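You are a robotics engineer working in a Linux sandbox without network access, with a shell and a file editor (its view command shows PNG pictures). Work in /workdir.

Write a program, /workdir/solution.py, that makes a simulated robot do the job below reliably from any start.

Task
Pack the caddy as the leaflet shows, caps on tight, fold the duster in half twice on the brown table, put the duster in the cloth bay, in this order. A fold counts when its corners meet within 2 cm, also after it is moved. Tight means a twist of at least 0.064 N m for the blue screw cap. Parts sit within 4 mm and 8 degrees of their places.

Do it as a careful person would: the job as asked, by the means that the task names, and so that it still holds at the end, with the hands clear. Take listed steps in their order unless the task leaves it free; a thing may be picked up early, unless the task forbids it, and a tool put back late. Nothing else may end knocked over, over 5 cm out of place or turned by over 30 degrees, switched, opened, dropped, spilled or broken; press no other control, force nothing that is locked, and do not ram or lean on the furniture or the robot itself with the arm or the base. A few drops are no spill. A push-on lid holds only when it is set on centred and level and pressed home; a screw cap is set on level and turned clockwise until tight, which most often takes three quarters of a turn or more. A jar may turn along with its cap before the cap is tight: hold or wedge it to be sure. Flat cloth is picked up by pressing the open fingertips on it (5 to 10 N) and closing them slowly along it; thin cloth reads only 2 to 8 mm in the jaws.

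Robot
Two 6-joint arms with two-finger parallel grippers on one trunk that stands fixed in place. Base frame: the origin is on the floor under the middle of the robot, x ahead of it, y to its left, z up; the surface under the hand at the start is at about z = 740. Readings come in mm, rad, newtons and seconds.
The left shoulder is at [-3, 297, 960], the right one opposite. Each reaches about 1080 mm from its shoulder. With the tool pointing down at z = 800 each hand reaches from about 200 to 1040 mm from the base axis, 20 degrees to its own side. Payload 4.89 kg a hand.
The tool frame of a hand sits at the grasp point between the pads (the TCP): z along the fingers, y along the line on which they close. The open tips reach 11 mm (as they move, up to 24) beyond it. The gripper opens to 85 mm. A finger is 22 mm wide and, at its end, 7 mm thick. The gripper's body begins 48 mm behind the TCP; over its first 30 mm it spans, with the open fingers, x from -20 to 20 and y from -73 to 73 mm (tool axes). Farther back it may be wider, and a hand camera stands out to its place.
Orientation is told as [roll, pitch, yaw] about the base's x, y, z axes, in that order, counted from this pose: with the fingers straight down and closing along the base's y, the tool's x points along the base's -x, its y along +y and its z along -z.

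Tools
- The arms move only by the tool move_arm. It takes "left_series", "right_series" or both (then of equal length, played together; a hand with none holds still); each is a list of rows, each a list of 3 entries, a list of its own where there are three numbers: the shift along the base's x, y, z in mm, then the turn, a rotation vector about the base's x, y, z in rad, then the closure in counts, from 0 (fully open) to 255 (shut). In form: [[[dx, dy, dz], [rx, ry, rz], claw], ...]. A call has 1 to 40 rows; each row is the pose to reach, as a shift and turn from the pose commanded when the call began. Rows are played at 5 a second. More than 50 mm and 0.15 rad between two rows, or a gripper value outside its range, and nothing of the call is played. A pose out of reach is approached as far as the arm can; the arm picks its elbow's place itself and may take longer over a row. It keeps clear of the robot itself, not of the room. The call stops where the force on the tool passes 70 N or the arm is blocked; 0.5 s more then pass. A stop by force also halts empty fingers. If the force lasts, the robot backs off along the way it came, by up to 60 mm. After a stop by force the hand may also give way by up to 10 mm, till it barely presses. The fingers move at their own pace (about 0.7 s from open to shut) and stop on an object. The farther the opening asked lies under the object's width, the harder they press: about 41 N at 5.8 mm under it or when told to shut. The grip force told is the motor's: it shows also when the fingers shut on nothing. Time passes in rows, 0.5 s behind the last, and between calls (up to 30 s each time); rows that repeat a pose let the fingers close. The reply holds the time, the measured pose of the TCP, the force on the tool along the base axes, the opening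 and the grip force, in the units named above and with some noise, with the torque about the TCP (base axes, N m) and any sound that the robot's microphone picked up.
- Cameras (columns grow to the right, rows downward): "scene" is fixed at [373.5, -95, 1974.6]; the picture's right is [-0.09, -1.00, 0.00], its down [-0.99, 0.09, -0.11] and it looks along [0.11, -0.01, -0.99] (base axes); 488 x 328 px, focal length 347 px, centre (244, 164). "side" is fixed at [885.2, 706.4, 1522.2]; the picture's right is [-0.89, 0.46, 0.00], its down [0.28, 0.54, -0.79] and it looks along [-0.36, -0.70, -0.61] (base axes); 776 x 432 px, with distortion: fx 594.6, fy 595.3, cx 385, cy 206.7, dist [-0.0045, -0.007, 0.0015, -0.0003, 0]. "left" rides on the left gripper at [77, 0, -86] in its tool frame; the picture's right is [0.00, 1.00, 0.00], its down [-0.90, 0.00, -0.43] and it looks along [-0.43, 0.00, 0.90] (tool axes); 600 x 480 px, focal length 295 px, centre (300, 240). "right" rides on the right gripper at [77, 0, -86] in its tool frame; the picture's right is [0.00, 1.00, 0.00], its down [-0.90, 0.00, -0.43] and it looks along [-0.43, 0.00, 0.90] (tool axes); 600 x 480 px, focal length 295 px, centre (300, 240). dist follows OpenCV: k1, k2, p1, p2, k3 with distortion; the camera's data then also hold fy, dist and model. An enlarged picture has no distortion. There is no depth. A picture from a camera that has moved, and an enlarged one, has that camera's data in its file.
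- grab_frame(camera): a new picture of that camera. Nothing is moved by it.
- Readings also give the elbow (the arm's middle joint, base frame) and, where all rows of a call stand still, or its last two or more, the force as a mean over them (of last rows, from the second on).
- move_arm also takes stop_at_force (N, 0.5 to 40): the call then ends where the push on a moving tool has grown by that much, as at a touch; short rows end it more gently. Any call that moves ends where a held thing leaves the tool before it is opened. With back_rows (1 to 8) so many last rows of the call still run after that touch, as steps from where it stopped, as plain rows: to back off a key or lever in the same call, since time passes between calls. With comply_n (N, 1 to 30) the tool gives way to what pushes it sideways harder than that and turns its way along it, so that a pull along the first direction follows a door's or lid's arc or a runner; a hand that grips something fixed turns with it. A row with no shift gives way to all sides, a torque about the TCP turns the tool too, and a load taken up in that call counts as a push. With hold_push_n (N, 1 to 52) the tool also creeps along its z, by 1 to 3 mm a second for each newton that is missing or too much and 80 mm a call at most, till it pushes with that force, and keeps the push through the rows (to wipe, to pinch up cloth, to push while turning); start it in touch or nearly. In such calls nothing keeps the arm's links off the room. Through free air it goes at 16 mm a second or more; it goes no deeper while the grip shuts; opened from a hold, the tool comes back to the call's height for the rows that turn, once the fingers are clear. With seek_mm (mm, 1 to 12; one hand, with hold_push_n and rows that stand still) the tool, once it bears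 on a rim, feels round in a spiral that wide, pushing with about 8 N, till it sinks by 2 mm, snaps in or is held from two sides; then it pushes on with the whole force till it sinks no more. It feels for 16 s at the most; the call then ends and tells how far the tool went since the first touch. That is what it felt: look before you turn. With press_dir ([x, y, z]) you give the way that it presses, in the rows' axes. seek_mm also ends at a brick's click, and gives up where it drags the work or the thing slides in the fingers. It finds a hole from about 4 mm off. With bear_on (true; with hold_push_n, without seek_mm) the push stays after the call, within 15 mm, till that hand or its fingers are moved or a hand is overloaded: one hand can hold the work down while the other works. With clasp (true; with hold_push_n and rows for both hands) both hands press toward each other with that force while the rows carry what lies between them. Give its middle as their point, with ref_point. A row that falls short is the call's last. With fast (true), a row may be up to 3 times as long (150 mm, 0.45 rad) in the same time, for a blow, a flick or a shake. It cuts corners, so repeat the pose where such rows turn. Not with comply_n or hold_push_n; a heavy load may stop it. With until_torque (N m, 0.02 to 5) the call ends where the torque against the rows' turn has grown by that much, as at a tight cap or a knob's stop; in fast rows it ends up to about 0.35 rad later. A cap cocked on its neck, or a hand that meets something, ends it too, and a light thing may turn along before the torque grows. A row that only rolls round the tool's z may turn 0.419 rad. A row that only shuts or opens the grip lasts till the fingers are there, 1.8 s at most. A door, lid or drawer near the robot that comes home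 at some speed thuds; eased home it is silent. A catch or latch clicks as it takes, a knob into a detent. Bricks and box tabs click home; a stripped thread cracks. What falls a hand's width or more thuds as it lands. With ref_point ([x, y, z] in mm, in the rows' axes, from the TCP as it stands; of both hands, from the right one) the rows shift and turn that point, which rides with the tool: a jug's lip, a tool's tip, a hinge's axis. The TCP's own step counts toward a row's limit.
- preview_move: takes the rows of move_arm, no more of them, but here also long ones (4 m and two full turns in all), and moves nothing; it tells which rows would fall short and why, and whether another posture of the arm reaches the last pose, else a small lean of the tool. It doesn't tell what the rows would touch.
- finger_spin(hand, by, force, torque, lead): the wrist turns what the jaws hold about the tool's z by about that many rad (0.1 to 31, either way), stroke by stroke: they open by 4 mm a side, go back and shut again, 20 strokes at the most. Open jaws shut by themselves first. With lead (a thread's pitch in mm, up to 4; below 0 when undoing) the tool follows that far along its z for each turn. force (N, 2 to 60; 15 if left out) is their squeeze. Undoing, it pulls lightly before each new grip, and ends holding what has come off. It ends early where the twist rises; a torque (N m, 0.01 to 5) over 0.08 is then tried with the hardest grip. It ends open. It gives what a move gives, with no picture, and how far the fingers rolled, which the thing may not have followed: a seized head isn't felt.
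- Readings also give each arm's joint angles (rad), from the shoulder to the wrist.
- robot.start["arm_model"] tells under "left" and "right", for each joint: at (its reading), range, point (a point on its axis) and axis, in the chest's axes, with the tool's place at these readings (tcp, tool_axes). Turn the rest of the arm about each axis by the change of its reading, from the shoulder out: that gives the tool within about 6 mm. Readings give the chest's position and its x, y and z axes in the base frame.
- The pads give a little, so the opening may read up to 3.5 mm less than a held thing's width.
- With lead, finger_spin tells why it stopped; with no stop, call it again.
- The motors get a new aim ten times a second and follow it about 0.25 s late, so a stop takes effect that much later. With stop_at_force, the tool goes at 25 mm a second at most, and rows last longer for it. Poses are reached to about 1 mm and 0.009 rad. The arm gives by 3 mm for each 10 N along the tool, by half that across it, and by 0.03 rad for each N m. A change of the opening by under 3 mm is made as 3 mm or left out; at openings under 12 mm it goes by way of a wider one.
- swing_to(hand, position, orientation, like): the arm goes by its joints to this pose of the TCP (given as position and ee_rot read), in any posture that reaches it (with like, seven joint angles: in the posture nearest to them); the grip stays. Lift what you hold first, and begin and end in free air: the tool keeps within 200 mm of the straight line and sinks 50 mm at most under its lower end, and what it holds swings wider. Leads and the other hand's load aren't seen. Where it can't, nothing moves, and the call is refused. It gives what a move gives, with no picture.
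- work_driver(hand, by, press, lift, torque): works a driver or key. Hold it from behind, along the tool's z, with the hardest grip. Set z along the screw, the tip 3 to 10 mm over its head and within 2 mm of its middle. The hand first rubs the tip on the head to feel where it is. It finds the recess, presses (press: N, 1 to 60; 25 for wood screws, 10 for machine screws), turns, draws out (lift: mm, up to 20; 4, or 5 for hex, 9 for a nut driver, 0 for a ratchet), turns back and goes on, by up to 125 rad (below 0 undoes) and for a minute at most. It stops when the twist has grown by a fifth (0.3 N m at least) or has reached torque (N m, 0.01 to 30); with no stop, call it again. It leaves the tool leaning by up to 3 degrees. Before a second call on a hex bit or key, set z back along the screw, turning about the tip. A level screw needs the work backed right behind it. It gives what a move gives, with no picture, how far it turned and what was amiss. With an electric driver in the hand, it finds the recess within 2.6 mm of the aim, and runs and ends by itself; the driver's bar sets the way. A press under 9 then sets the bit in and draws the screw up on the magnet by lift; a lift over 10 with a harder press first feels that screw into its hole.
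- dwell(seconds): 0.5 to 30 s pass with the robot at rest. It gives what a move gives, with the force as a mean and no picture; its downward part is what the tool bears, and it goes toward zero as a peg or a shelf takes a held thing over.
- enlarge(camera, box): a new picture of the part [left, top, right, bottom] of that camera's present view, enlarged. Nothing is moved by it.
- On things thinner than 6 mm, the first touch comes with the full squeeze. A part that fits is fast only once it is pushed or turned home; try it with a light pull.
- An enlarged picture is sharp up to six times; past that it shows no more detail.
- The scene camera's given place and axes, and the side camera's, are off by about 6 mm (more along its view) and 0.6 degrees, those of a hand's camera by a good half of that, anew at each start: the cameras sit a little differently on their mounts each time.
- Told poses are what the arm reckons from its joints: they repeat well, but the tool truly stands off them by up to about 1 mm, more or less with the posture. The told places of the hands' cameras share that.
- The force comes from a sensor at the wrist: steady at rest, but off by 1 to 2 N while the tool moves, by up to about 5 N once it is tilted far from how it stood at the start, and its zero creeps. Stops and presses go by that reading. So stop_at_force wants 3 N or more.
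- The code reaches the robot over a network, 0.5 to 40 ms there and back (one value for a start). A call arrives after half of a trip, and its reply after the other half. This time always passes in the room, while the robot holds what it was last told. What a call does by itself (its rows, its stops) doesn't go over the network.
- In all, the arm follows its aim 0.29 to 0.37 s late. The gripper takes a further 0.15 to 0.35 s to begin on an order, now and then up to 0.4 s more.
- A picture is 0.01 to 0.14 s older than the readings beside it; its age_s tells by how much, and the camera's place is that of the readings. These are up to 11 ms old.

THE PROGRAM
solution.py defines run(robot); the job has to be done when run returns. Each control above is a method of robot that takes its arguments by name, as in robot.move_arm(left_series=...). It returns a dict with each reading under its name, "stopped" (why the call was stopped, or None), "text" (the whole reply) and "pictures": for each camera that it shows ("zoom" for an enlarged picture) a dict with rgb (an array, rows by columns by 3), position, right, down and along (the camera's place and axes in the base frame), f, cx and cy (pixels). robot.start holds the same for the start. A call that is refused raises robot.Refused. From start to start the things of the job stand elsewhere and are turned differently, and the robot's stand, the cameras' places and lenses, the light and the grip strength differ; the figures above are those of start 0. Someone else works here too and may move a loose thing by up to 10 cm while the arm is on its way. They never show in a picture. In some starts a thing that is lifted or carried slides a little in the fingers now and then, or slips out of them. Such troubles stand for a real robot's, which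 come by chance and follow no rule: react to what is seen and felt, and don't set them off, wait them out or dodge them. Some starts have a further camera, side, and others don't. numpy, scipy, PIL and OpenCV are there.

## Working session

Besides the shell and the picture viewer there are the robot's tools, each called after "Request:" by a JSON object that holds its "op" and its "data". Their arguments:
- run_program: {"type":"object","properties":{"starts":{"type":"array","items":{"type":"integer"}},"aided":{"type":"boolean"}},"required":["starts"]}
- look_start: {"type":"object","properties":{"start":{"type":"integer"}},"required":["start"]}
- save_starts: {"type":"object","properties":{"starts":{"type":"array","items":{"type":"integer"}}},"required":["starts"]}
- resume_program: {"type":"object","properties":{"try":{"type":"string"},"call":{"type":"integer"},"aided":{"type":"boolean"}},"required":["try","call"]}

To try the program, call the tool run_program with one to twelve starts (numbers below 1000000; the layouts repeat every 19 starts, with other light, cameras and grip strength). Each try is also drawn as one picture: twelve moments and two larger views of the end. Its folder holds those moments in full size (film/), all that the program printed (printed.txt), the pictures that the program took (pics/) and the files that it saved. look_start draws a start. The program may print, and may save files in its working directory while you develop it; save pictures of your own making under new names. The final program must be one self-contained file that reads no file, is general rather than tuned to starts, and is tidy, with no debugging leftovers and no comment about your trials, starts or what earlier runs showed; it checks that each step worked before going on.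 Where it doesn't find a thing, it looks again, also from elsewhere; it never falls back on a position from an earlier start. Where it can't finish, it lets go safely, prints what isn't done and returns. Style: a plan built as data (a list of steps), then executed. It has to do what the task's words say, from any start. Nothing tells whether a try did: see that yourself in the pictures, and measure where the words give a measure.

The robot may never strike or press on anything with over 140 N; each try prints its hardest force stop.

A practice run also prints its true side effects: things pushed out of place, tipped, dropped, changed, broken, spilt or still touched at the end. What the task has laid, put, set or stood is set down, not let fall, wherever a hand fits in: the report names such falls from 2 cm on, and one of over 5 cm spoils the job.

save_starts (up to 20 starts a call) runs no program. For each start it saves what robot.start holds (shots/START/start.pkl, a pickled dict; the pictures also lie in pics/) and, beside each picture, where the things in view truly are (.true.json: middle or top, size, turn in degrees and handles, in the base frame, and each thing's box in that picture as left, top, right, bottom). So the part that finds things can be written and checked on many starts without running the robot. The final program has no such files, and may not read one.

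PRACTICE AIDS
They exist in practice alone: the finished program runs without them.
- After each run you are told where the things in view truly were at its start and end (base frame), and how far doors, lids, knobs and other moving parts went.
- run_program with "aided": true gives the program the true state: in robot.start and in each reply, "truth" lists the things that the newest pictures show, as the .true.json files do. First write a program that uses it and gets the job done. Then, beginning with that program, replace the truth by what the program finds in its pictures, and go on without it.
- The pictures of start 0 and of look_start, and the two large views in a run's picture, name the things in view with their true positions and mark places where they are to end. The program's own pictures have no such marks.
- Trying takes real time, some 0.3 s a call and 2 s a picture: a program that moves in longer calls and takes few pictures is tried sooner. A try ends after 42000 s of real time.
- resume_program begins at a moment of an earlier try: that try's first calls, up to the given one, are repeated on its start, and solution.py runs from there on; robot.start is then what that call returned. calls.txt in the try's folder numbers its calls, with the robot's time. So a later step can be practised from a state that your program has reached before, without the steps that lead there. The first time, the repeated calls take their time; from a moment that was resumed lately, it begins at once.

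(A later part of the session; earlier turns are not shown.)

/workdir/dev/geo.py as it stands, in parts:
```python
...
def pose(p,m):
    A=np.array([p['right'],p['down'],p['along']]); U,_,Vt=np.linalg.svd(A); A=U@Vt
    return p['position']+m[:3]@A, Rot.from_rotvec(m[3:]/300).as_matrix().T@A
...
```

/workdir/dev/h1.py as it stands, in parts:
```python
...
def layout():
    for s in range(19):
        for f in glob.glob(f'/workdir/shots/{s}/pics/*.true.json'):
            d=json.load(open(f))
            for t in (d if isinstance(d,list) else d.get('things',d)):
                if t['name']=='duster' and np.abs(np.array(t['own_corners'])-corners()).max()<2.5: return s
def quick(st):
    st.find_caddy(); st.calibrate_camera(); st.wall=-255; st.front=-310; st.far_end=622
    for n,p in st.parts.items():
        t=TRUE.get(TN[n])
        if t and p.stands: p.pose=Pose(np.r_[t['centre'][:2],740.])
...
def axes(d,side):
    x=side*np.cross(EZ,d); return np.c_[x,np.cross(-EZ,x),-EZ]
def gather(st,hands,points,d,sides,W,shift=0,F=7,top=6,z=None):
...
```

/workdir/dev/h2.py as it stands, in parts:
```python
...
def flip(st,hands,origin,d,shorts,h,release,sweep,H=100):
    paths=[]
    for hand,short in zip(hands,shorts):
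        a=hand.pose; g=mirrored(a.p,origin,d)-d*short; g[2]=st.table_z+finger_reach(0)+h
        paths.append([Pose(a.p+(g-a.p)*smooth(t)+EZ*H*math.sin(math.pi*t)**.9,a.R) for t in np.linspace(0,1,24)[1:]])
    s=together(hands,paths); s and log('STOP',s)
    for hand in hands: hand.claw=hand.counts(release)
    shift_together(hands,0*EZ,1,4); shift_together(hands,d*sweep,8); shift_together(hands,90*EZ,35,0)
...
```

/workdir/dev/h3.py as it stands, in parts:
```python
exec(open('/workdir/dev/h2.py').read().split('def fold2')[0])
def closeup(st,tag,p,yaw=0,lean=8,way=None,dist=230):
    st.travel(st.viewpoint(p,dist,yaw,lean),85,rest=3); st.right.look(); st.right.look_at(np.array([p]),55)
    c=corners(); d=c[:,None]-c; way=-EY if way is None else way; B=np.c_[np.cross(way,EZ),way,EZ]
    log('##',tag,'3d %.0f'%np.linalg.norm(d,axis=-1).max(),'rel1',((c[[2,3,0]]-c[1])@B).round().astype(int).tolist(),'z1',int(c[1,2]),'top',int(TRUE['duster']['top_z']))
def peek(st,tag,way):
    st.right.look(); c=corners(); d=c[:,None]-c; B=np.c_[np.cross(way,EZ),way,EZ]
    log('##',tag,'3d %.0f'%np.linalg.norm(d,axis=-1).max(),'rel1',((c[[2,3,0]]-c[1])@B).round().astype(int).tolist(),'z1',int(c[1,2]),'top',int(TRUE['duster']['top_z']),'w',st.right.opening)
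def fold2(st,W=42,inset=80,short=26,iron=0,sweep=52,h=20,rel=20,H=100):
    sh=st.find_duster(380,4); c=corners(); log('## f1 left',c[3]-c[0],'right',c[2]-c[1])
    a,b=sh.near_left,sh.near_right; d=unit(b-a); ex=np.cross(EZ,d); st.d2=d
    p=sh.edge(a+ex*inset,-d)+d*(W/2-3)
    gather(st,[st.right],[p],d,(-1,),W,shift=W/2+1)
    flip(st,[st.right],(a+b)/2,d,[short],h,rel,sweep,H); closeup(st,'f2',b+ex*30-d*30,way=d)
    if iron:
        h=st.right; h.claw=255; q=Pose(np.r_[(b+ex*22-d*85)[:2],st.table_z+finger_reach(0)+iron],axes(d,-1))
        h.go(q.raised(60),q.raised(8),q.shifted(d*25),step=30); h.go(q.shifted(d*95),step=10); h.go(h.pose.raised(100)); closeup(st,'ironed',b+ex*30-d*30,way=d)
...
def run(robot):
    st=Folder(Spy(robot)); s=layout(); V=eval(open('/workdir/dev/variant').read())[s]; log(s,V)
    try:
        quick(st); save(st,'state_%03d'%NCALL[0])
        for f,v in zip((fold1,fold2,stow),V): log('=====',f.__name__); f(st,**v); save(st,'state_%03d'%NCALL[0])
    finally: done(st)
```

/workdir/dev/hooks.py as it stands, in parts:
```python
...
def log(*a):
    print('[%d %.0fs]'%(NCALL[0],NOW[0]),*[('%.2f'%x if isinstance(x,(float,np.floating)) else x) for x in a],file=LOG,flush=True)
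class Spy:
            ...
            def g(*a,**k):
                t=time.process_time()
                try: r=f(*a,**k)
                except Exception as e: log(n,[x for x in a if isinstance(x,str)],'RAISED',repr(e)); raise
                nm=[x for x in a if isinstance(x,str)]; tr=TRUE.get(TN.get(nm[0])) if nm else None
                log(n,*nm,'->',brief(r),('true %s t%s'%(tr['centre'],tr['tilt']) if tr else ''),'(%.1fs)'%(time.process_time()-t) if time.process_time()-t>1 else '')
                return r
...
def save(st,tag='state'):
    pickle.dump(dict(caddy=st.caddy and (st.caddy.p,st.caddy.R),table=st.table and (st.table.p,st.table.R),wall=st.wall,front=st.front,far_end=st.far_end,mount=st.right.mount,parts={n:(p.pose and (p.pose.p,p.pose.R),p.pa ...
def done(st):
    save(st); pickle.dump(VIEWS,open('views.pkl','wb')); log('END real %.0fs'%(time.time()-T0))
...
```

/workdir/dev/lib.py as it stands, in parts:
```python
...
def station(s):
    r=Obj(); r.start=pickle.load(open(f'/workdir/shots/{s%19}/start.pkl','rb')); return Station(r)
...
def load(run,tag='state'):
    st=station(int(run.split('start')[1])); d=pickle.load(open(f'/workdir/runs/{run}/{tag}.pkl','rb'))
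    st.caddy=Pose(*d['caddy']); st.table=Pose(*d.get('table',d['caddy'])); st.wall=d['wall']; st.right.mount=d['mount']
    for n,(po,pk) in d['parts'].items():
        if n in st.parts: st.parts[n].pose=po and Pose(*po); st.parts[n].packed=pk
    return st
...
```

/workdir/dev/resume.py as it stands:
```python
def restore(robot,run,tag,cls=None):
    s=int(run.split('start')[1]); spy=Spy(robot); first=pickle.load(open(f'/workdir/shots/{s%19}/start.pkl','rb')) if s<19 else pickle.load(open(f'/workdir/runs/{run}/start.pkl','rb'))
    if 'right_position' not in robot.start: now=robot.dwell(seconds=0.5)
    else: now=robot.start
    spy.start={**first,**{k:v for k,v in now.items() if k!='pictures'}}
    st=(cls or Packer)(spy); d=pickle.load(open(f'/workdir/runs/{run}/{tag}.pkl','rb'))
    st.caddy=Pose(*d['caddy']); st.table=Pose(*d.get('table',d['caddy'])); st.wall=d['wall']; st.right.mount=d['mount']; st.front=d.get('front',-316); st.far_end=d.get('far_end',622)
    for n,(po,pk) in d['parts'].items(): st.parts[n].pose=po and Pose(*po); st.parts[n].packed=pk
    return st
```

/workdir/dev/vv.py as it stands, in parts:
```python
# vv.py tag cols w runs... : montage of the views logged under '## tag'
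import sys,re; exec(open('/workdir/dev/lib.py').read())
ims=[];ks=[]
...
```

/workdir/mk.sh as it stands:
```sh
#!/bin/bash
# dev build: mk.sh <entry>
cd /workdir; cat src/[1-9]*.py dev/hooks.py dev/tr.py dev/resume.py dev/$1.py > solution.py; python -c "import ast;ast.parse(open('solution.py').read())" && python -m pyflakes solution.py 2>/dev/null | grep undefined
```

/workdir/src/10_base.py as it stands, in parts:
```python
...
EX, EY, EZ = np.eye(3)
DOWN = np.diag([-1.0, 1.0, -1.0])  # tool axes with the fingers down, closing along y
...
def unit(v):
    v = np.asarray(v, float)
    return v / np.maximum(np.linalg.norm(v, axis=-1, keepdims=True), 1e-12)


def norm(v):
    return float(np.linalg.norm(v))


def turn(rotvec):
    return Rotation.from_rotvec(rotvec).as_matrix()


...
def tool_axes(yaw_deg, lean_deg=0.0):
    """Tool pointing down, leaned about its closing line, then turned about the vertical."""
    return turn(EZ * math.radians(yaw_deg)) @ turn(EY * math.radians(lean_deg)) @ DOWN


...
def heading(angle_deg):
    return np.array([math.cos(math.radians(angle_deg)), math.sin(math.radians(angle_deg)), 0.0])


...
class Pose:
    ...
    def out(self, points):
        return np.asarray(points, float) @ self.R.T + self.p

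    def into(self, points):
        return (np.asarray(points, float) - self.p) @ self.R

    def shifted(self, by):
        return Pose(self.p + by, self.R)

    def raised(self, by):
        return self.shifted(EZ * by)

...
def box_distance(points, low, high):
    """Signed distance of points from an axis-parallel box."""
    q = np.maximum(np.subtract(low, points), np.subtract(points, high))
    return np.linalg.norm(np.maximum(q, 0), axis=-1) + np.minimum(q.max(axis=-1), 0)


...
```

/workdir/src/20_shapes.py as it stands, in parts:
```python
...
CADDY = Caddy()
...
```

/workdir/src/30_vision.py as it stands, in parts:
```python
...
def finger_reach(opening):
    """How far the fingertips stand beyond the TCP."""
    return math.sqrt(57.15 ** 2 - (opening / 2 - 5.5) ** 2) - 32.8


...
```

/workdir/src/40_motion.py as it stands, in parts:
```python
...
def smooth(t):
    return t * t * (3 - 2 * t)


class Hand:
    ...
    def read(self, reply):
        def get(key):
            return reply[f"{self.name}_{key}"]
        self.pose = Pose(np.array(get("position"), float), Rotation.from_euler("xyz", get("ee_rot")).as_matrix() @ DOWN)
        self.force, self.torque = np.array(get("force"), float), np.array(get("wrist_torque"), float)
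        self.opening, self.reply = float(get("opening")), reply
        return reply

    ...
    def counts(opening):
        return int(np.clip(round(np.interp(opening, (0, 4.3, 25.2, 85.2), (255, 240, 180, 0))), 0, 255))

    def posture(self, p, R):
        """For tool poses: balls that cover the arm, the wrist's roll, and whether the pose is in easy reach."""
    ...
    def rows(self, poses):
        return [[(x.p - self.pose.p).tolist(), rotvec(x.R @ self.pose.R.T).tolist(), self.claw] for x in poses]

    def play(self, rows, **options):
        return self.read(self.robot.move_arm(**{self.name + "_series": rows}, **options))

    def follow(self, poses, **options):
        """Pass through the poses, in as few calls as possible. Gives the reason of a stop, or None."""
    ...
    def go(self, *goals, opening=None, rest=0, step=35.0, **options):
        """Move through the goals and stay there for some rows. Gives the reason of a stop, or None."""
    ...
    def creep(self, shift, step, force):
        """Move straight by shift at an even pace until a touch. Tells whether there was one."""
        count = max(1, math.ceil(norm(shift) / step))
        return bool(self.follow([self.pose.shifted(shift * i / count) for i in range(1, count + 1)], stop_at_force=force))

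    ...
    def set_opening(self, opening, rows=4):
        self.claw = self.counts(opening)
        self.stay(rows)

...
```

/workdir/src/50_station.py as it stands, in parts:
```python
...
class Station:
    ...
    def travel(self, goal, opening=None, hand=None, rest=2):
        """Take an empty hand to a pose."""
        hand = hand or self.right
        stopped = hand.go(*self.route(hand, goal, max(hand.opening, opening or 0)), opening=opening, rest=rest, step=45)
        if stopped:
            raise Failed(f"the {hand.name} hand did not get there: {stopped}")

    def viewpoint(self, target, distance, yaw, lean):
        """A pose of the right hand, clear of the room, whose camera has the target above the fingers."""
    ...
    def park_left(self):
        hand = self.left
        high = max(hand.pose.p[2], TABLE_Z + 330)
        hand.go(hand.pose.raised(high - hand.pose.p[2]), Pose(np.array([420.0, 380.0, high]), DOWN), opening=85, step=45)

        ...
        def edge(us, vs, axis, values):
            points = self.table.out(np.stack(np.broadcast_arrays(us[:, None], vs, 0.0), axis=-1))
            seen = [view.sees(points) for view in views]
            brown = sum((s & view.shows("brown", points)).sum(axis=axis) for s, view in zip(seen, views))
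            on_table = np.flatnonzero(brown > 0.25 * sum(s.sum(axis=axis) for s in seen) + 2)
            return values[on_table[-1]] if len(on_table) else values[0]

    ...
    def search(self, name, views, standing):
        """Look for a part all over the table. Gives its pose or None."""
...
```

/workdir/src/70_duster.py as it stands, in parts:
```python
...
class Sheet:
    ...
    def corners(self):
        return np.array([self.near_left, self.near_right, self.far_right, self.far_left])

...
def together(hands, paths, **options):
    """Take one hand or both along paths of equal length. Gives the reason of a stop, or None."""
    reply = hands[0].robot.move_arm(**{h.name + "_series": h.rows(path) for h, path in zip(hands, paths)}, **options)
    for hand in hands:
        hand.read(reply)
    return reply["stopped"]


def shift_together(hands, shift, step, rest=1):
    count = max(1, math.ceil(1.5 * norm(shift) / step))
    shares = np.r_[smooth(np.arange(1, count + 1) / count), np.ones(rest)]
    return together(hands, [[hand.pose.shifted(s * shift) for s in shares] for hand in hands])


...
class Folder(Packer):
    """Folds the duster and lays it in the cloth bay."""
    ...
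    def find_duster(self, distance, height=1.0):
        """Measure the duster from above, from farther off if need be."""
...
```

View /workdir/view/b.png

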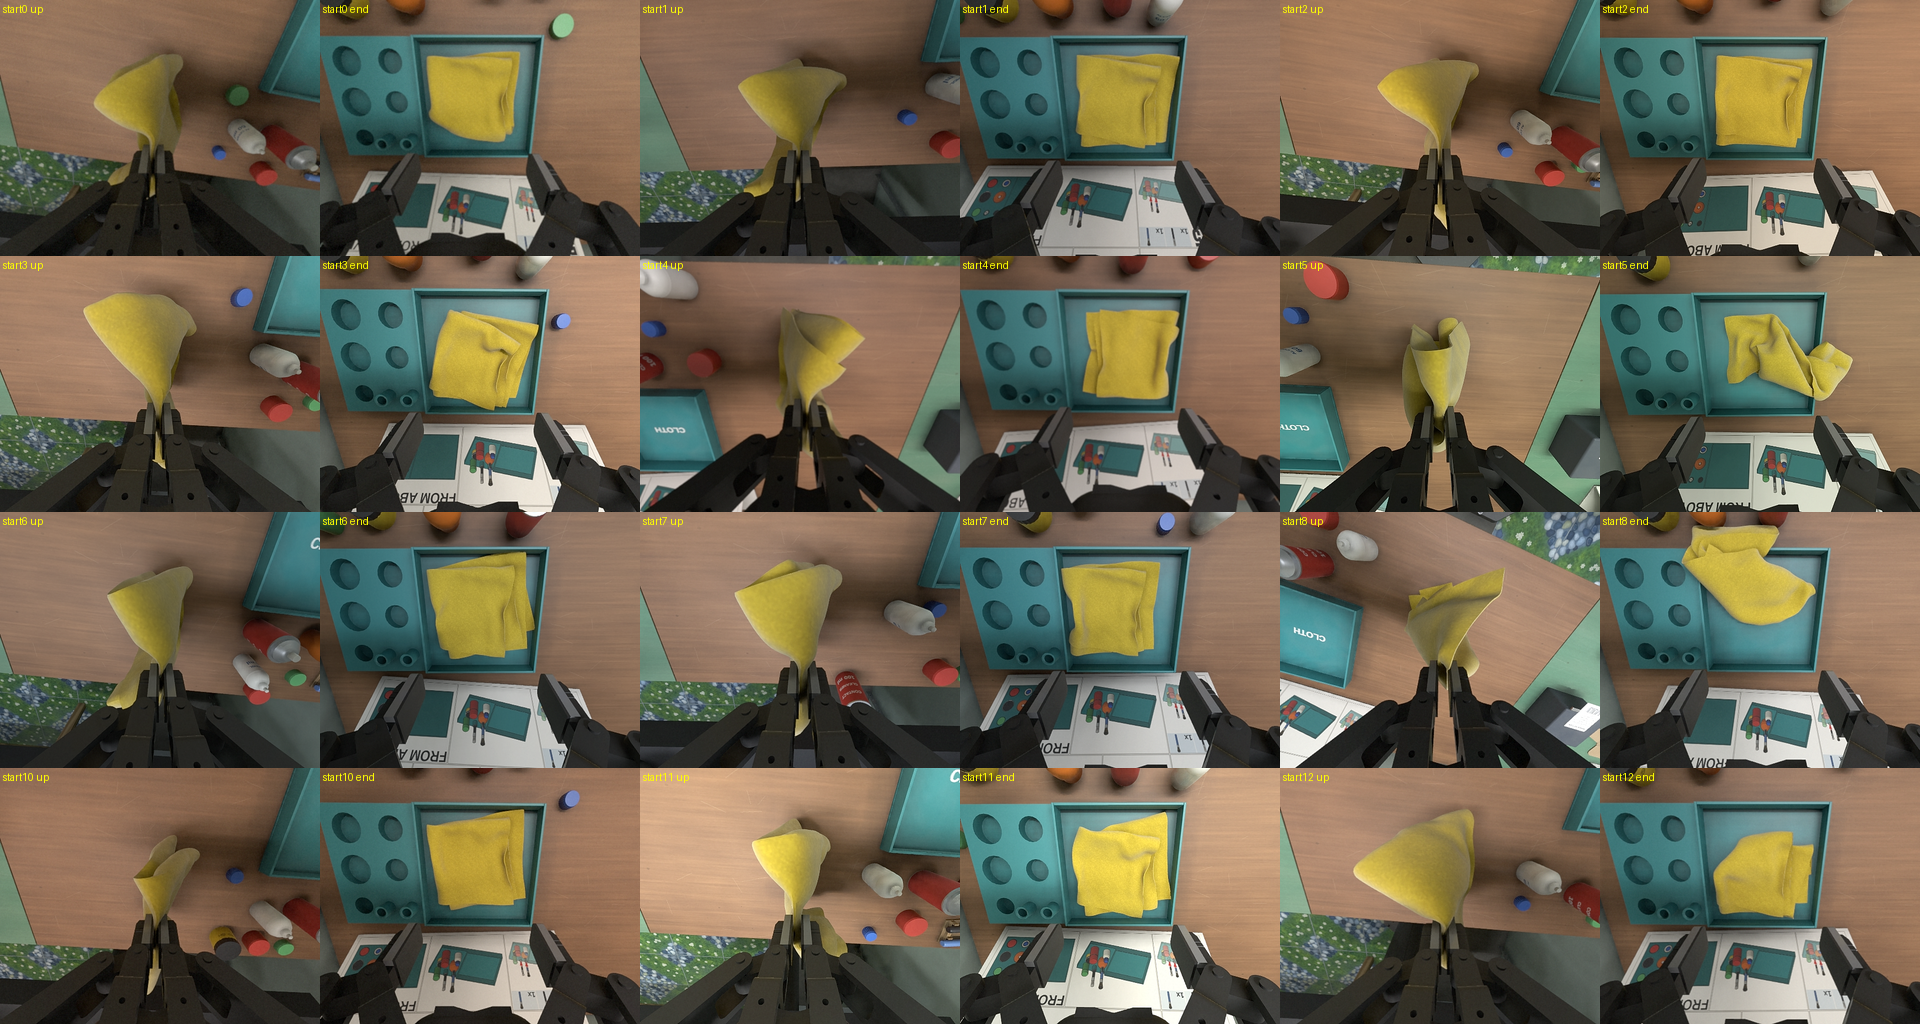

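```bash
cd /workdir; cat > dev/p1.py <<'E'
def run(robot):
    st=Folder(robot); st.park_left(); h=st.right; h.go(Pose(np.array([470.,-330,980]),DOWN),rest=3)
    rng=np.random.default_rng(0); out=[]
    for i in range(900):
        p=np.array([rng.uniform(220,440),rng.uniform(-680,120),rng.uniform(745,900)])
        az=rng.uniform(0,360); tilt=rng.uniform(0,60); R=turn(np.cross(heading(az),EZ)*math.radians(tilt))@tool_axes(rng.uniform(-90,90))
        arm,roll,easy=h.posture(p,R)
        if not easy or arm[:8,0].min()>260: continue
        r=robot.preview_move(right_series=h.rows([Pose(p,R)])); out.append((p,R,r['text']))
    pickle.dump(out,open('prev.pkl','wb')); print(len(out),{k:v for k,v in r.items()})
    for c in('side','scene'):
        try: robot.grab_frame(camera=c)
        except Exception: pass
E
./mk.sh p1
```

```text
(no output)
```

Request:
{"op": "run_program", "data": {"starts": [2], "aided": true}}

```text
start 2: the program ran to its end; ended at 9 s after 416 calls; force stops 0; side effects: none; picture: runs/025_start2/film.png
truly, at the start (base frame, mm): dropper bottle middle [447.0, -169.0, 785.0], turned -148.0 degrees; red spray can middle [425.0, -260.0, 793.0], turned -79.0 degrees; dust blower middle [445.0, -377.0, 796.0], turned -66.0 degrees; polish jar middle [442.0, -506.0, 764.0], turned -73.0 degrees; swab tube middle [500.0, -574.0, 778.0], turned 102.0 degrees; soft dusting brush middle [337.0, -445.0, 759.0], turned 5.0 degrees; stiff flux brush middle [373.0, -442.0, 759.0], turned 5.0 degrees; blue screw cap middle [382.0, -158.0, 750.0], turned 176.0 degrees; red snap cap middle [341.0, -270.0, 755.0], turned -101.0 degrees; green push cap middle [371.0, -337.0, 748.0], turned -84.0 degrees; duster middle [538.0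, 67.0, 741.0], its own corners [[350.0, 212.0, 742.0], [394.0, -109.0, 741.0], [715.0, -72.0, 741.0], [671.0, 249.0, 741.0]], 100% lying open; brown table top [644.0, -170.0, 740.0], turned -90.0 degrees; cloth bay top [609.0, -283.0, 746.0], turned -90.0 degrees; brush rest middle [355.0, -428.0, 749.0], turned -85.0 degrees; teal caddy middle [609.0, -360.0, 766.0], turned -90.0 degrees; cleaning kit leaflet middle [859.0, -245.0, 873.0], turned -87.0 degrees
truly, at the end (base frame, mm): dropper bottle middle [447.0, -169.0, 785.0], turned -148.0 degrees; red spray can middle [425.0, -260.0, 793.0], turned -79.0 degrees; dust blower middle [445.0, -377.0, 796.0], turned -66.0 degrees; polish jar middle [442.0, -506.0, 764.0], turned -73.0 degrees; swab tube middle [500.0, -574.0, 778.0], turned 102.0 degrees; soft dusting brush middle [337.0, -445.0, 759.0], turned 5.0 degrees; stiff flux brush middle [373.0, -442.0, 759.0], turned 5.0 degrees; blue screw cap middle [382.0, -158.0, 750.0], turned 176.0 degrees; red snap cap middle [341.0, -270.0, 755.0], turned -101.0 degrees; green push cap middle [371.0, -337.0, 748.0], turned -84.0 degrees; duster middle [538.0, 67.0, 741.0], its own corners [[350.0, 212.0, 742.0], [394.0, -109.0, 741.0], [715.0, -72.0, 741.0], [671.0, 249.0, 741.0]], 100% lying open; brown table top [644.0, -170.0, 740.0], turned -90.0 degrees; cloth bay top [609.0, -283.0, 746.0], turned -90.0 degrees; teal caddy middle [609.0, -360.0, 766.0], turned -90.0 degrees; brush rest middle [355.0, -428.0, 749.0], turned -85.0 degrees; label middle [552.0, 375.0, 815.0], turned -90.0 degrees
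the arm would meet the robot's body; short by 66.0 mm and 0.175 rad; another posture of the arm reaches the last pose)", 'truth': [{'name': 'dropper bottle', 'centre': [447.0, -169.0, 785.0], 'size': [38.0, 38.0, 90.0], 'yaw': -148.0, 'tilt': 0, 'foot_top_z': [740.0, 830.0]}, {'name': 'red spray can', 'centre': [425.0, -260.0, 793.0], 'size': [45.0, 45.0, 106.0], 'yaw': -79.0, 'tilt': 0, 'foot_top_z': [740.0, 846.0]}, {'name': 'dust blower', 'centre': [445.0, -377.0, 796.0], 'size': [54.0, 54.0, 112.0], 'yaw': -66.0, 'tilt': 0, 'foot_top_z': [740.0, 852.0]}, {'name': 'polish jar', 'centre': [442.0, -506.0, 764.0], 'size': [51.0, 51.0, 48.0], 'yaw': -73.0, 'tilt': 0, 'foot_top_z': [740.0, 788.0]}, {'name': 'swab tube', 'centre': [500.0, -574.0, 778.0], 'size': [32.0, 32.0, 77.0], 'yaw': 102.0, 'tilt': 0, 'foot_top_z': [740.0, 817.0]}, {'name': 'soft dusting brush', 'centre': [337.0, -445.0, 759.0], 'size': [21.0, 21.0, 140.0], 'yaw': 5.0, 'tilt': 90, 'foot_top_z': [748.0, 770.0]}, {'name': 'stiff flux brush', 'centre': [373.0, -442.0, 759.0], 'size': [16.0, 16.0, 140.0], 'yaw': 5.0, 'tilt': 90, 'foot_top_z': [750.0, 768.0]}, {'name': 'blue screw cap', 'centre': [382.0, -158.0, 750.0], 'size': [25.0, 24.0, 21.0], 'yaw': 176.0, 'tilt': 0, 'foot_top_z': [740.0, 761.0]}, {'name': 'red snap cap', 'centre': [341.0, -270.0, 755.0], 'size': [44.0, 44.0, 31.0], 'yaw': -101.0, 'tilt': 0, 'foot_top_z': [740.0, 771.0]}, {'name': 'green push cap', 'centre': [371.0, -337.0, 748.0], 'size': [34.0, 34.0, 16.0], 'yaw': -84.0, 'tilt': 0, 'foot_top_z': [740.0, 756.0]}, {'name': 'duster', 'centre': [538.0, 67.0, 741.0], 'corners': [[715.0, -72.0, 741.0], [671.0, 249.0, 741.0], [350.0, 212.0, 742.0], [394.0, -109.0, 741.0]], 'top_z': 743.0, 'own_corners': [[350.0, 212.0, 742.0], [394.0, -109.0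, 741.0], [715.0, -72.0, 741.0], [671.0, 249.0, 741.0]], 'lies_open': 1.0}, {'name': 'brown table', 'top': [644.0, -170.0, 740.0], 'size': [870.0, 690.0], 'yaw': -90.0}, {'name': 'cloth bay', 'top': [609.0, -283.0, 746.0], 'size': [198.0, 202.0], 'yaw': -90.0}, {'name': 'teal caddy', 'centre': [609.0, -360.0, 766.0], 'size': [360.0, 210.0, 52.0], 'yaw': -90.0, 'tilt': 0, 'foot_top_z': [740.0, 792.0]}, {'name': 'brush rest', 'centre': [355.0, -428.0, 749.0], 'size': [100.0, 60.0, 18.0], 'yaw': -85.0, 'tilt': 0, 'foot_top_z': [740.0, 758.0]}, {'name': 'label', 'centre': [552.0, 375.0, 815.0], 'size': [60.0, 80.0, 0.0], 'yaw': -90.0, 'tilt': 0, 'foot_top_z': [815.0, 816.0]}], 'pictures': {}}
```

```bash
cd /workdir; cat > /tmp/a.py <<'E'
exec(open('/workdir/dev/lib.py').read())
import re,collections
D=pickle.load(open('/workdir/runs/025_start2/prev.pkl','rb')); st=station(2); h=st.right
print(collections.Counter(re.sub(r'[-\d.]+','#',t)[:230] for _,_,t in D).most_common(8))
rows=[]
for p,R,t in D:
    arm,_,_=h.posture(p,R); wrist=p-242*R[:,2]; bad="robot's body" in t; m=re.search(r'short by ([\d.]+) mm',t)
    rows.append((bad,float(m[1]) if m else 0,*arm[3],*arm[7],*wrist))
rows=np.array(rows); np.save('/tmp/rows.npy',rows)
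import PIL.Image as I, PIL.ImageDraw as Dr
im=I.new('RGB',(1500,800),'white'); d=Dr.Draw(im)
for r in rows:
    c='red' if r[0] else 'green'; pts=r[2:].reshape(3,3); q=pts[np.argmin(pts[:,0])]
    for x,y in ((q[0]*2+50,700+q[1]*.8-50),(q[0]*2+800,800-(q[2]-700)*1.5)): d.ellipse((x-3,y-3,x+3,y+3),fill=c)
for x in range(0,301,50): d.text((x*2+50,5),str(x),fill='black'); d.text((x*2+800,5),str(x),fill='black')
for y in range(-800,200,100): d.text((5,650+y*.8),str(y),fill='black')
for z in range(700,1250,50): d.text((760,800-(z-700)*1.5),str(z),fill='black')
im.save('/workdir/view/b.png')
E
python /tmp/a.py; python - <<'E'
import pickle
s=pickle.load(open('/workdir/shots/2/start.pkl','rb')); print(s['arm_model']['right']['point'],s['chest position'])
E
```

```text
[('every row is in reach', 378), ("right hand would fall short: row # (row #: the arm would meet the robot's body; short by # mm and # rad; no clear posture reaches the last pose from here; it does with the tool turned by [#, #, #] rad about the base axes)", 23), ("right hand would fall short: row # (row #: the arm would meet the robot's body; short by # mm and # rad; another posture of the arm reaches the last pose)", 9), ("right hand would fall short: row # (row #: the arm would meet the robot's body; short by # mm and # rad; no clear posture reaches the last pose from here)", 2)]
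[[60.0, -420.0, 0.0], [125.8, -298.7, 0.0], [125.8, -298.7, 0.0], [-128.9, -309.5, 364.4], [211.0, -494.0, 300.6], [271.6, -382.4, 300.6], [359.5, -430.1, 200.6]] [0.1, -0.0, 960.1]
```

View /workdir/view/b.png

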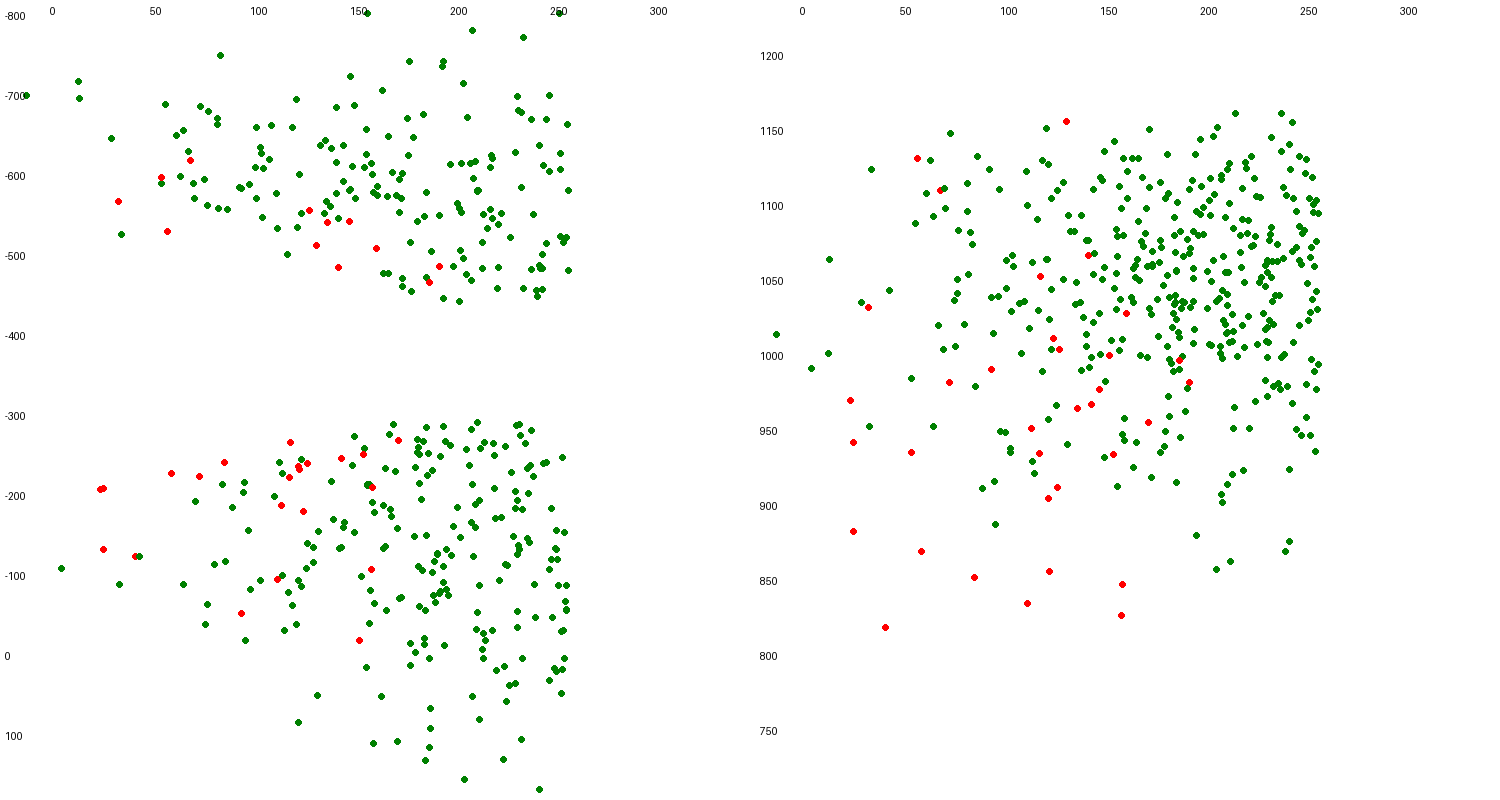

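```bash
cd /workdir; cat > /tmp/a.py <<'E'
exec(open('/workdir/dev/lib.py').read())
import re
D=pickle.load(open('/workdir/runs/025_start2/prev.pkl','rb')); st=station(2); h=st.right
def segd(P,a,b):
    t=np.clip((P-a)@(b-a)/((b-a)@(b-a)),0,1); return np.linalg.norm(P-a-t[:,None]*(b-a),axis=1).min()
rows=[]
for p,R,t in D:
    arm,_,_=h.posture(p,R); wrist=p-242*R[:,2]; bad="robot's body" in t; m=re.search(r'short by ([\d.]+) mm',t)
    d=wrist-h.base; pan=math.atan2(d[1],d[0])-math.asin(134/max(math.hypot(*d[:2]),135)); left=np.array([-math.sin(pan),math.cos(pan),0])
    P=np.vstack([arm[:8],[p-s*R[:,2] for s in (120,160,200,242)]]); el=arm[-1]
    f=(segd(P,h.base-EZ*160,h.base+EZ*10),segd(P,h.base,h.base+left*150),segd(P,h.base+138*left,el+138*left),box_distance(P,(-200,-600,0),(120,600,797)).min())
    rows.append((bad,float(m[1]) if m else 0,*f,P[:,2].min(),P[:,0].min(),p[1]))
rows=np.array(rows); np.save('/tmp/rows.npy',rows)
b=rows[rows[:,0]>0]; print(b[np.argsort(b[:,1])].round().astype(int)); g=rows[rows[:,0]==0]
for k in range(2,6): print(k,np.sort(g[:,k])[:12].round())
E
python /tmp/a.py
```

```text
[[   1    4  150  152  140  178  847  130 -397]
 [   1    4  207  206  189  126  863  116 -102]
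 [   1    5  221  223  204  130  880  127 -217]
 [   1    6  138  144  133  256  957  144 -384]
 [   1    7  143  146  135  225  894  163 -393]
 [   1    8  353  353  305   89  858   96 -138]
 [   1    9  148  148  136  196  907  195 -511]
 [   1   11  137  139  128  208  899  190 -335]
 [   1   12  205  152  152  247  998  133 -375]
 [   1   13  146  146  135  179  896  150 -592]
 [   1   14  398  398  333  119  854  155  -85]
 [   1   16  198  230  193   62  830  161  -29]
 [   1   24  142  141  130  164  904  174 -221]
 [   1   25  150  149  137  169  940  146  -14]
 [   1   26  134  139  128  164  927  120 -277]
 [   1   31  307  336  270   48  823  161  -39]
 [   1   33  309  335  265   34  831  114   62]
 [   1   33  139  138  127  165  928  139 -592]
 [   1   41  188  114  116  216  974   59 -434]
 [   1   52  154  154  142  140  919   75  -97]
 [   1   65  166  168  155  134  913  120  -84]
 [   1   66  149  151  140  138  918  157  -34]
 [   1   77  234  170  171  199  953   70 -476]
 [   1   79  148  156  144  112  896  129 -230]
 [   1   80  151  161  149  104  848  124 -154]
 [   1   90  273  309  240   18  815   43   53]
 [   1  107  171  172  159  134  835   56 -636]
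 [   1  115  155  158  146  162  910   34 -676]
 [   1  126  133  172  111   51  848   87 -143]
 [   1  139  178  178  164  134  928   25  -94]
 [   1  156  148  175  144   68  855   61 -112]
 [   1  156  156  189  139   56  853  125    0]
 [   1  159  265  265  239   51  840   27 -153]
 [   1  181  176  193  158   82  879   27  -53]]
2 [145. 145. 145. 146. 147. 148. 149. 150. 150. 151. 153. 153.]
3 [147. 148. 149. 150. 151. 152. 152. 153. 154. 156. 156. 158.]
4 [135. 137. 138. 139. 139. 140. 140. 142. 142. 144. 144. 145.]
5 [ 74. 104. 105. 111. 111. 113. 114. 115. 119. 120. 123. 123.]
```

```bash
cd /workdir; cat > /tmp/a.py <<'E'
exec(open('/workdir/dev/lib.py').read())
import json
L={}
for s in range(19):
    for f in glob.glob(f'/workdir/shots/{s}/pics/*.true.json'):
        d=json.load(open(f))
        for t in (d if isinstance(d,list) else d.get('things',d)):
            if t['name']=='cloth bay': L[s]=(t['top'][0],t['top'][1]-77)
import collections; C=collections.defaultdict(list)
for s,v in L.items(): C[v].append(s)
print(dict(C))
st=station(2); h=st.right
def segd(P,a,b):
    t=np.clip((P-a)@(b-a)/((b-a)@(b-a)),0,1); return np.linalg.norm(P-a-t[:,None]*(b-a),axis=1).min()
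for (x,y) in sorted(C)[:6]:
    print(x,y,C[x,y])
    for tilt in (35,45,55,65,80):
        o=[]
        for az in (30,45,60,75,90,105,120):
            z=heading(az)*math.sin(math.radians(tilt))-EZ*math.cos(math.radians(tilt)); xx=np.cross(EZ,heading(az)); R=np.c_[xx,np.cross(z,xx),z]
            p=np.array([x-310-20,y+295,740.]); arm,roll,easy=h.posture(p,R); P=np.vstack([arm[:8],[p-s*z for s in (120,160,200,242)]])
            o.append('%3d/%3d%s'%(segd(P,h.base-EZ*160,h.base+EZ*10),box_distance(P,(-200,-600,0),(120,600,797)).min(),' ' if easy else '!'))
        print('  ',tilt,*o)
E
python /tmp/a.py
```

```text
{(709.0, -360.0): [0, 13, 14, 18], (659.0, -360.0): [1], (609.0, -360.0): [2, 7], (759.0, -410.0): [3, 6, 8, 9, 15], (759.0, -360.0): [4, 11], (659.0, -410.0): [5], (609.0, -460.0): [10], (759.0, -510.0): [12], (609.0, -410.0): [16], (709.0, -460.0): [17]}
609.0 -460.0 [10]
   35  81/ 84!  60/ 91!  57/107!  75/128! 109/154! 151/181  194/197 
   45  56/ 43!  22/ 56!  18/ 86!  45/115!  96/140! 152/175  207/203 
   55  37/  0!  49/ 28!  44/ 85!  27/111!  95/130! 162/168  226/208 
   65  53/-44!  69/-12!  63/ 66!  28/105! 107/119! 182/161  250/213 
   80 117/-66! 101/-105!  22/ 35!  57/ 80! 144/ 95  220/158  290/218 
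609.0 -410.0 [16]
   35 136/ 84  116/ 86  108/ 95! 116/115! 141/144  177/178  218/197 
   45 117/ 43   87/ 46!  73/ 60!  84/ 88! 119/128! 169/173  223/203 
   55 106/  0   63/  3!  40/ 24!  55/ 63! 106/108! 170/165  236/208 
   65 114/-45   64/-42!  21/-11!  33/ 48! 104/ 97! 183/161  257/213 
   80 162/-60  121/-32!  69/-32!  42/ 54! 138/ 97! 222/172  297/218 
609.0 -360.0 [2, 7]
   35 188/ 85  168/ 84  158/ 91  162/108  180/136  210/170  248/197 
   45 172/ 44  144/ 43  129/ 51  132/ 74  155/113  196/160  247/203 
   55 164/  1  128/  0  106/  8  106/ 38  135/ 90  188/153  253/208 
   65 170/-44  128/-32   99/ -4!  88/ 19! 120/ 73! 190/154  268/213 
   80 211/-58  168/-24  146/ 12  125/ 22! 118/ 62! 224/178! 308/218 
659.0 -410.0 [5]
   35 163/ 85  148/ 93  147/110  160/138  187/172  223/210  265/246 
   45 141/ 43  120/ 50  115/ 73  132/110  169/157  218/208  272/252 
   55 127/  0   97/  7   88/ 36! 109/ 75  158/135  221/202  286/258 
   65 130/-18   93/  3!  71/  4!  91/ 41! 156/121  234/201  307/263 
   80 172/-12  141/ 16! 119/ -3!  79/ 14! 186/134! 273/220  348/268 
659.0 -360.0 [1]
   35 211/ 87  195/ 93  190/109  199/134  220/167  252/204  291/242 
   45 192/ 44  170/ 51  162/ 72  171/104  198/148  241/198  293/247 
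   55 181/  0  152/ 15  141/ 43  149/ 78  182/130  236/194  301/256 
   65 184/-13  150/ 13  134/ 41  135/ 68  170/117! 240/197  317/263 
   80 220/-10  186/ 23  176/ 60  168/ 77! 167/107! 274/225! 358/268 
709.0 -460.0 [17]
   35 154/103  148/118  156/144  178/172  212/209  252/250  294/291 
   45 127/ 60  117/ 79  126/100  157/139  203/189  256/243  309/296 
   55 108/ 27   91/ 31  101/ 56  140/109  201/174  266/240  329/302 
   65 106/ 23   80/  6!  80/ 14! 132/ 88! 209/167  284/242  353/312 
   80 150/ 32  131/  1!  77/-13! 152/ 91! 247/180! 325/259  394/318 
```

```bash
cd /workdir; cat > dev/h4.py <<'E'
exec(open('/workdir/dev/h3.py').read().split('def fold2')[0])
def follow_all(hands,paths,**o):
    while paths[0]:
        s=together(hands,[p[:40] for p in paths],**o); paths=[p[40:] for p in paths]
        if s: log('STOP',s); return s
def preslide(st,over=35,F=6,inset=55):
    sh=st.find_duster(450); st.size=(norm(sh.ahead),norm(sh.leftward)); st.over=over; log('size',st.size); T=st.table
    a,l=unit(sh.ahead),unit(sh.leftward); hands=[st.left,st.right]; deep=over+14
    src=[sh.near_left-l*inset+a*deep,sh.near_right+l*inset+a*deep]; v0=st.far_end-14-inset
    dst=[T.out((st.front+14,v,0)) for v in (v0,v0-norm(src[0]-src[1]))]
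    tools=[Pose(p+EZ*(finger_reach(0)+5),axes(-T.R[:,0],s)) for p,s in zip(src,(-1,1))]
    for h,t in reversed(list(zip(hands,tools))): st.travel(t.raised(70),0,h,rest=0)
    shift_together(hands,-70*EZ,25,2); together(hands,[[h.pose]*6 for h in hands],hold_push_n=F)
    n=math.ceil(max(norm(q-p) for p,q in zip(src,dst))/7); S=np.r_[smooth(np.arange(1,n+1)/n),1]
    follow_all(hands,[[h.pose.shifted(s*(q-p)) for s in S] for h,p,q in zip(hands,src,dst)],hold_push_n=F)
    shift_together(hands,90*EZ,25,0); st.park_left()
def fold1(st,shorts=(14,20),inset=62,W=36):
    sh=st.find_duster(450); log('## slid',st.table.into(corners()).round().astype(int).tolist())
    across=unit(sh.far_left-sh.far_right); d=np.cross(EZ,across); l,r=sh.far_left,sh.far_right
    pts=[sh.edge(p,-d)+d*(W/2-3) for p in (l-inset*across,r+inset*across)]
    hands=[st.left,st.right]; gather(st,hands,pts,d,(-1,1),W,shift=W/2+1); st.crease=(l+r)/2+d*st.size[0]/2; st.d1=d
    flip(st,hands,st.crease,d,shorts,16,16,45); st.park_left()
def fold2(st,W=42,inset=80,short=26,sweep=52,h=20,rel=20,H=100):
    sh=st.find_duster(380,4); c=corners(); log('## f1 left',c[3]-c[0],'right',c[2]-c[1],'z',c[:,2])
    d=np.cross(EZ,st.d1); m=st.crease+st.d1*(st.size[0]/2-inset); a,b=sh.edge(m,-d),sh.edge(m,d)
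    gather(st,[st.right],[a+d*(W/2-3)],d,(-1,),W,shift=W/2+1)
    flip(st,[st.right],(a+b)/2,d,[short],h,rel,sweep,H); closeup(st,'f2',b+st.d1*50-d*30,way=d); log('  c1',st.table.into(corners()[1]))
def stow(st,tilt=50,az=90,out=23,depth=30,bite=24,W=60,mode='low',rot=90,H=90,lean=0):
    sh=st.find_duster(300,4); h=st.right; T=st.table; loc=T.into(sh.outline); near=loc[(loc[:,0]>st.front-10)&(loc[:,0]<st.front+20)]; ve=near[:,1].min(); log('ve',ve)
    sn,cs=math.sin(math.radians(tilt)),math.cos(math.radians(tilt))
    z=T.R@heading(az)*sn-EZ*cs; x=np.cross(EZ,T.R@heading(az)); R=np.c_[x,np.cross(z,x),z]; low=R[:,1]*(-1 if R[2,1]>0 else 1)
    at=lambda p,w: Pose(T.out(p)-z*finger_reach(w)-low*w/2,R); u=st.front-out
    st.travel(at((u,ve-25,90),W),W,rest=0)
    s=h.go(at((u,ve-25,10),W),step=25) or h.creep(-EZ*(depth+10),5,6); log('down',s,h.force)
    s=h.go(at((u,ve+bite*sn,-depth),W),step=12,rest=1); peek(st,'under',-EY)
    h.go(at((u,ve+bite*sn,-2),W),step=12,rest=1); peek(st,'raised',-EY)
    ws=np.r_[np.linspace(W,0,9)[1:],0,0]
    h.play([h.rows([at((u,ve+bite*sn,-2),max(w,4))])[0][:2]+[h.counts(w)] for w in ws]); h.claw=255; peek(st,'closed',-EY)
    bay=st.caddy@Pose(CADDY.BAY); M=bay.R@turn(EZ*math.radians(rot)); g=M@unit([1,1,0])
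    tip=lambda p,R: Pose(p-R[:,2]*finger_reach(0),R); c=h.pose.out(EZ*finger_reach(0))
    end=bay.p-M@np.array([80-(st.over-out),76-bite,0])+EZ*10
    R0=turn(EX*math.radians(lean))@turn(EY*0)@DOWN; R1=M@R0
    if mode=='low':
        p1=c+T.R@np.array([0,-40,H]); p2=end+g*230+EZ*(H-10); p3=end+g*60+EZ*(H-35)
        h.go(tip(c+EZ*30,R),tip(p1,T.R@R0),step=20); peek(st,'up',-EY)
        if rot==90: h.go(tip(p2,R1),step=16); peek(st,'mid',-EY)
        h.go(tip(p3,R1),step=16); h.go(tip(end,R1),step=12,rest=1)
    else:
        L=195; h.go(tip(c+EZ*30,R),tip(c+T.R@np.array([70,70,L+50]),T.R@R0),step=20); peek(st,'up',-EY)
        tot=L+H; first=end+g*tot+EZ*(L+25); h.go(tip(first+EZ*15,R1),step=25,rest=2); peek(st,'mid',-EY)
        h.follow([tip(end+g*tot*(1-s)+EZ*(L+25)*(1-s)**.9,R1) for s in smooth(np.linspace(0,1,27)[1:])]+[tip(end,R1)])
    peek(st,'down',-EY); h.set_opening(16); h.go(h.pose.shifted(-M[:,1]*8),step=8); h.go(h.pose.raised(140))
    st.travel(st.viewpoint(bay.p,300,0,8),85); peek(st,'end',-EY); log('  open',TRUE['duster']['lies_open'],bay.into(TRUE['duster']['centre']))
def run(robot):
    st=Folder(Spy(robot)); s=layout(); V=eval(open('/workdir/dev/variant').read())[s]; log(s,V)
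    try:
        quick(st); save(st,'state_%03d'%NCALL[0])
        for f,v in zip((preslide,fold1,fold2,stow),V): log('=====',f.__name__); f(st,**v); save(st,'state_%03d'%NCALL[0])
    finally: done(st)
E
cat > dev/variant <<'E'
{0:[dict(over=35),{},{},dict()],
4:[dict(over=45),{},{},dict(depth=36,W=70,out=24,mode='hang',rot=90,H=40)],
3:[dict(over=30),{},{},dict(tilt=40,out=16,mode='hang',rot=0,H=40)],
7:[dict(over=40),{},{},dict(tilt=40,az=100,depth=34,W=74,H=120)],
}
E
./mk.sh h4
```

```text
(no output)
```

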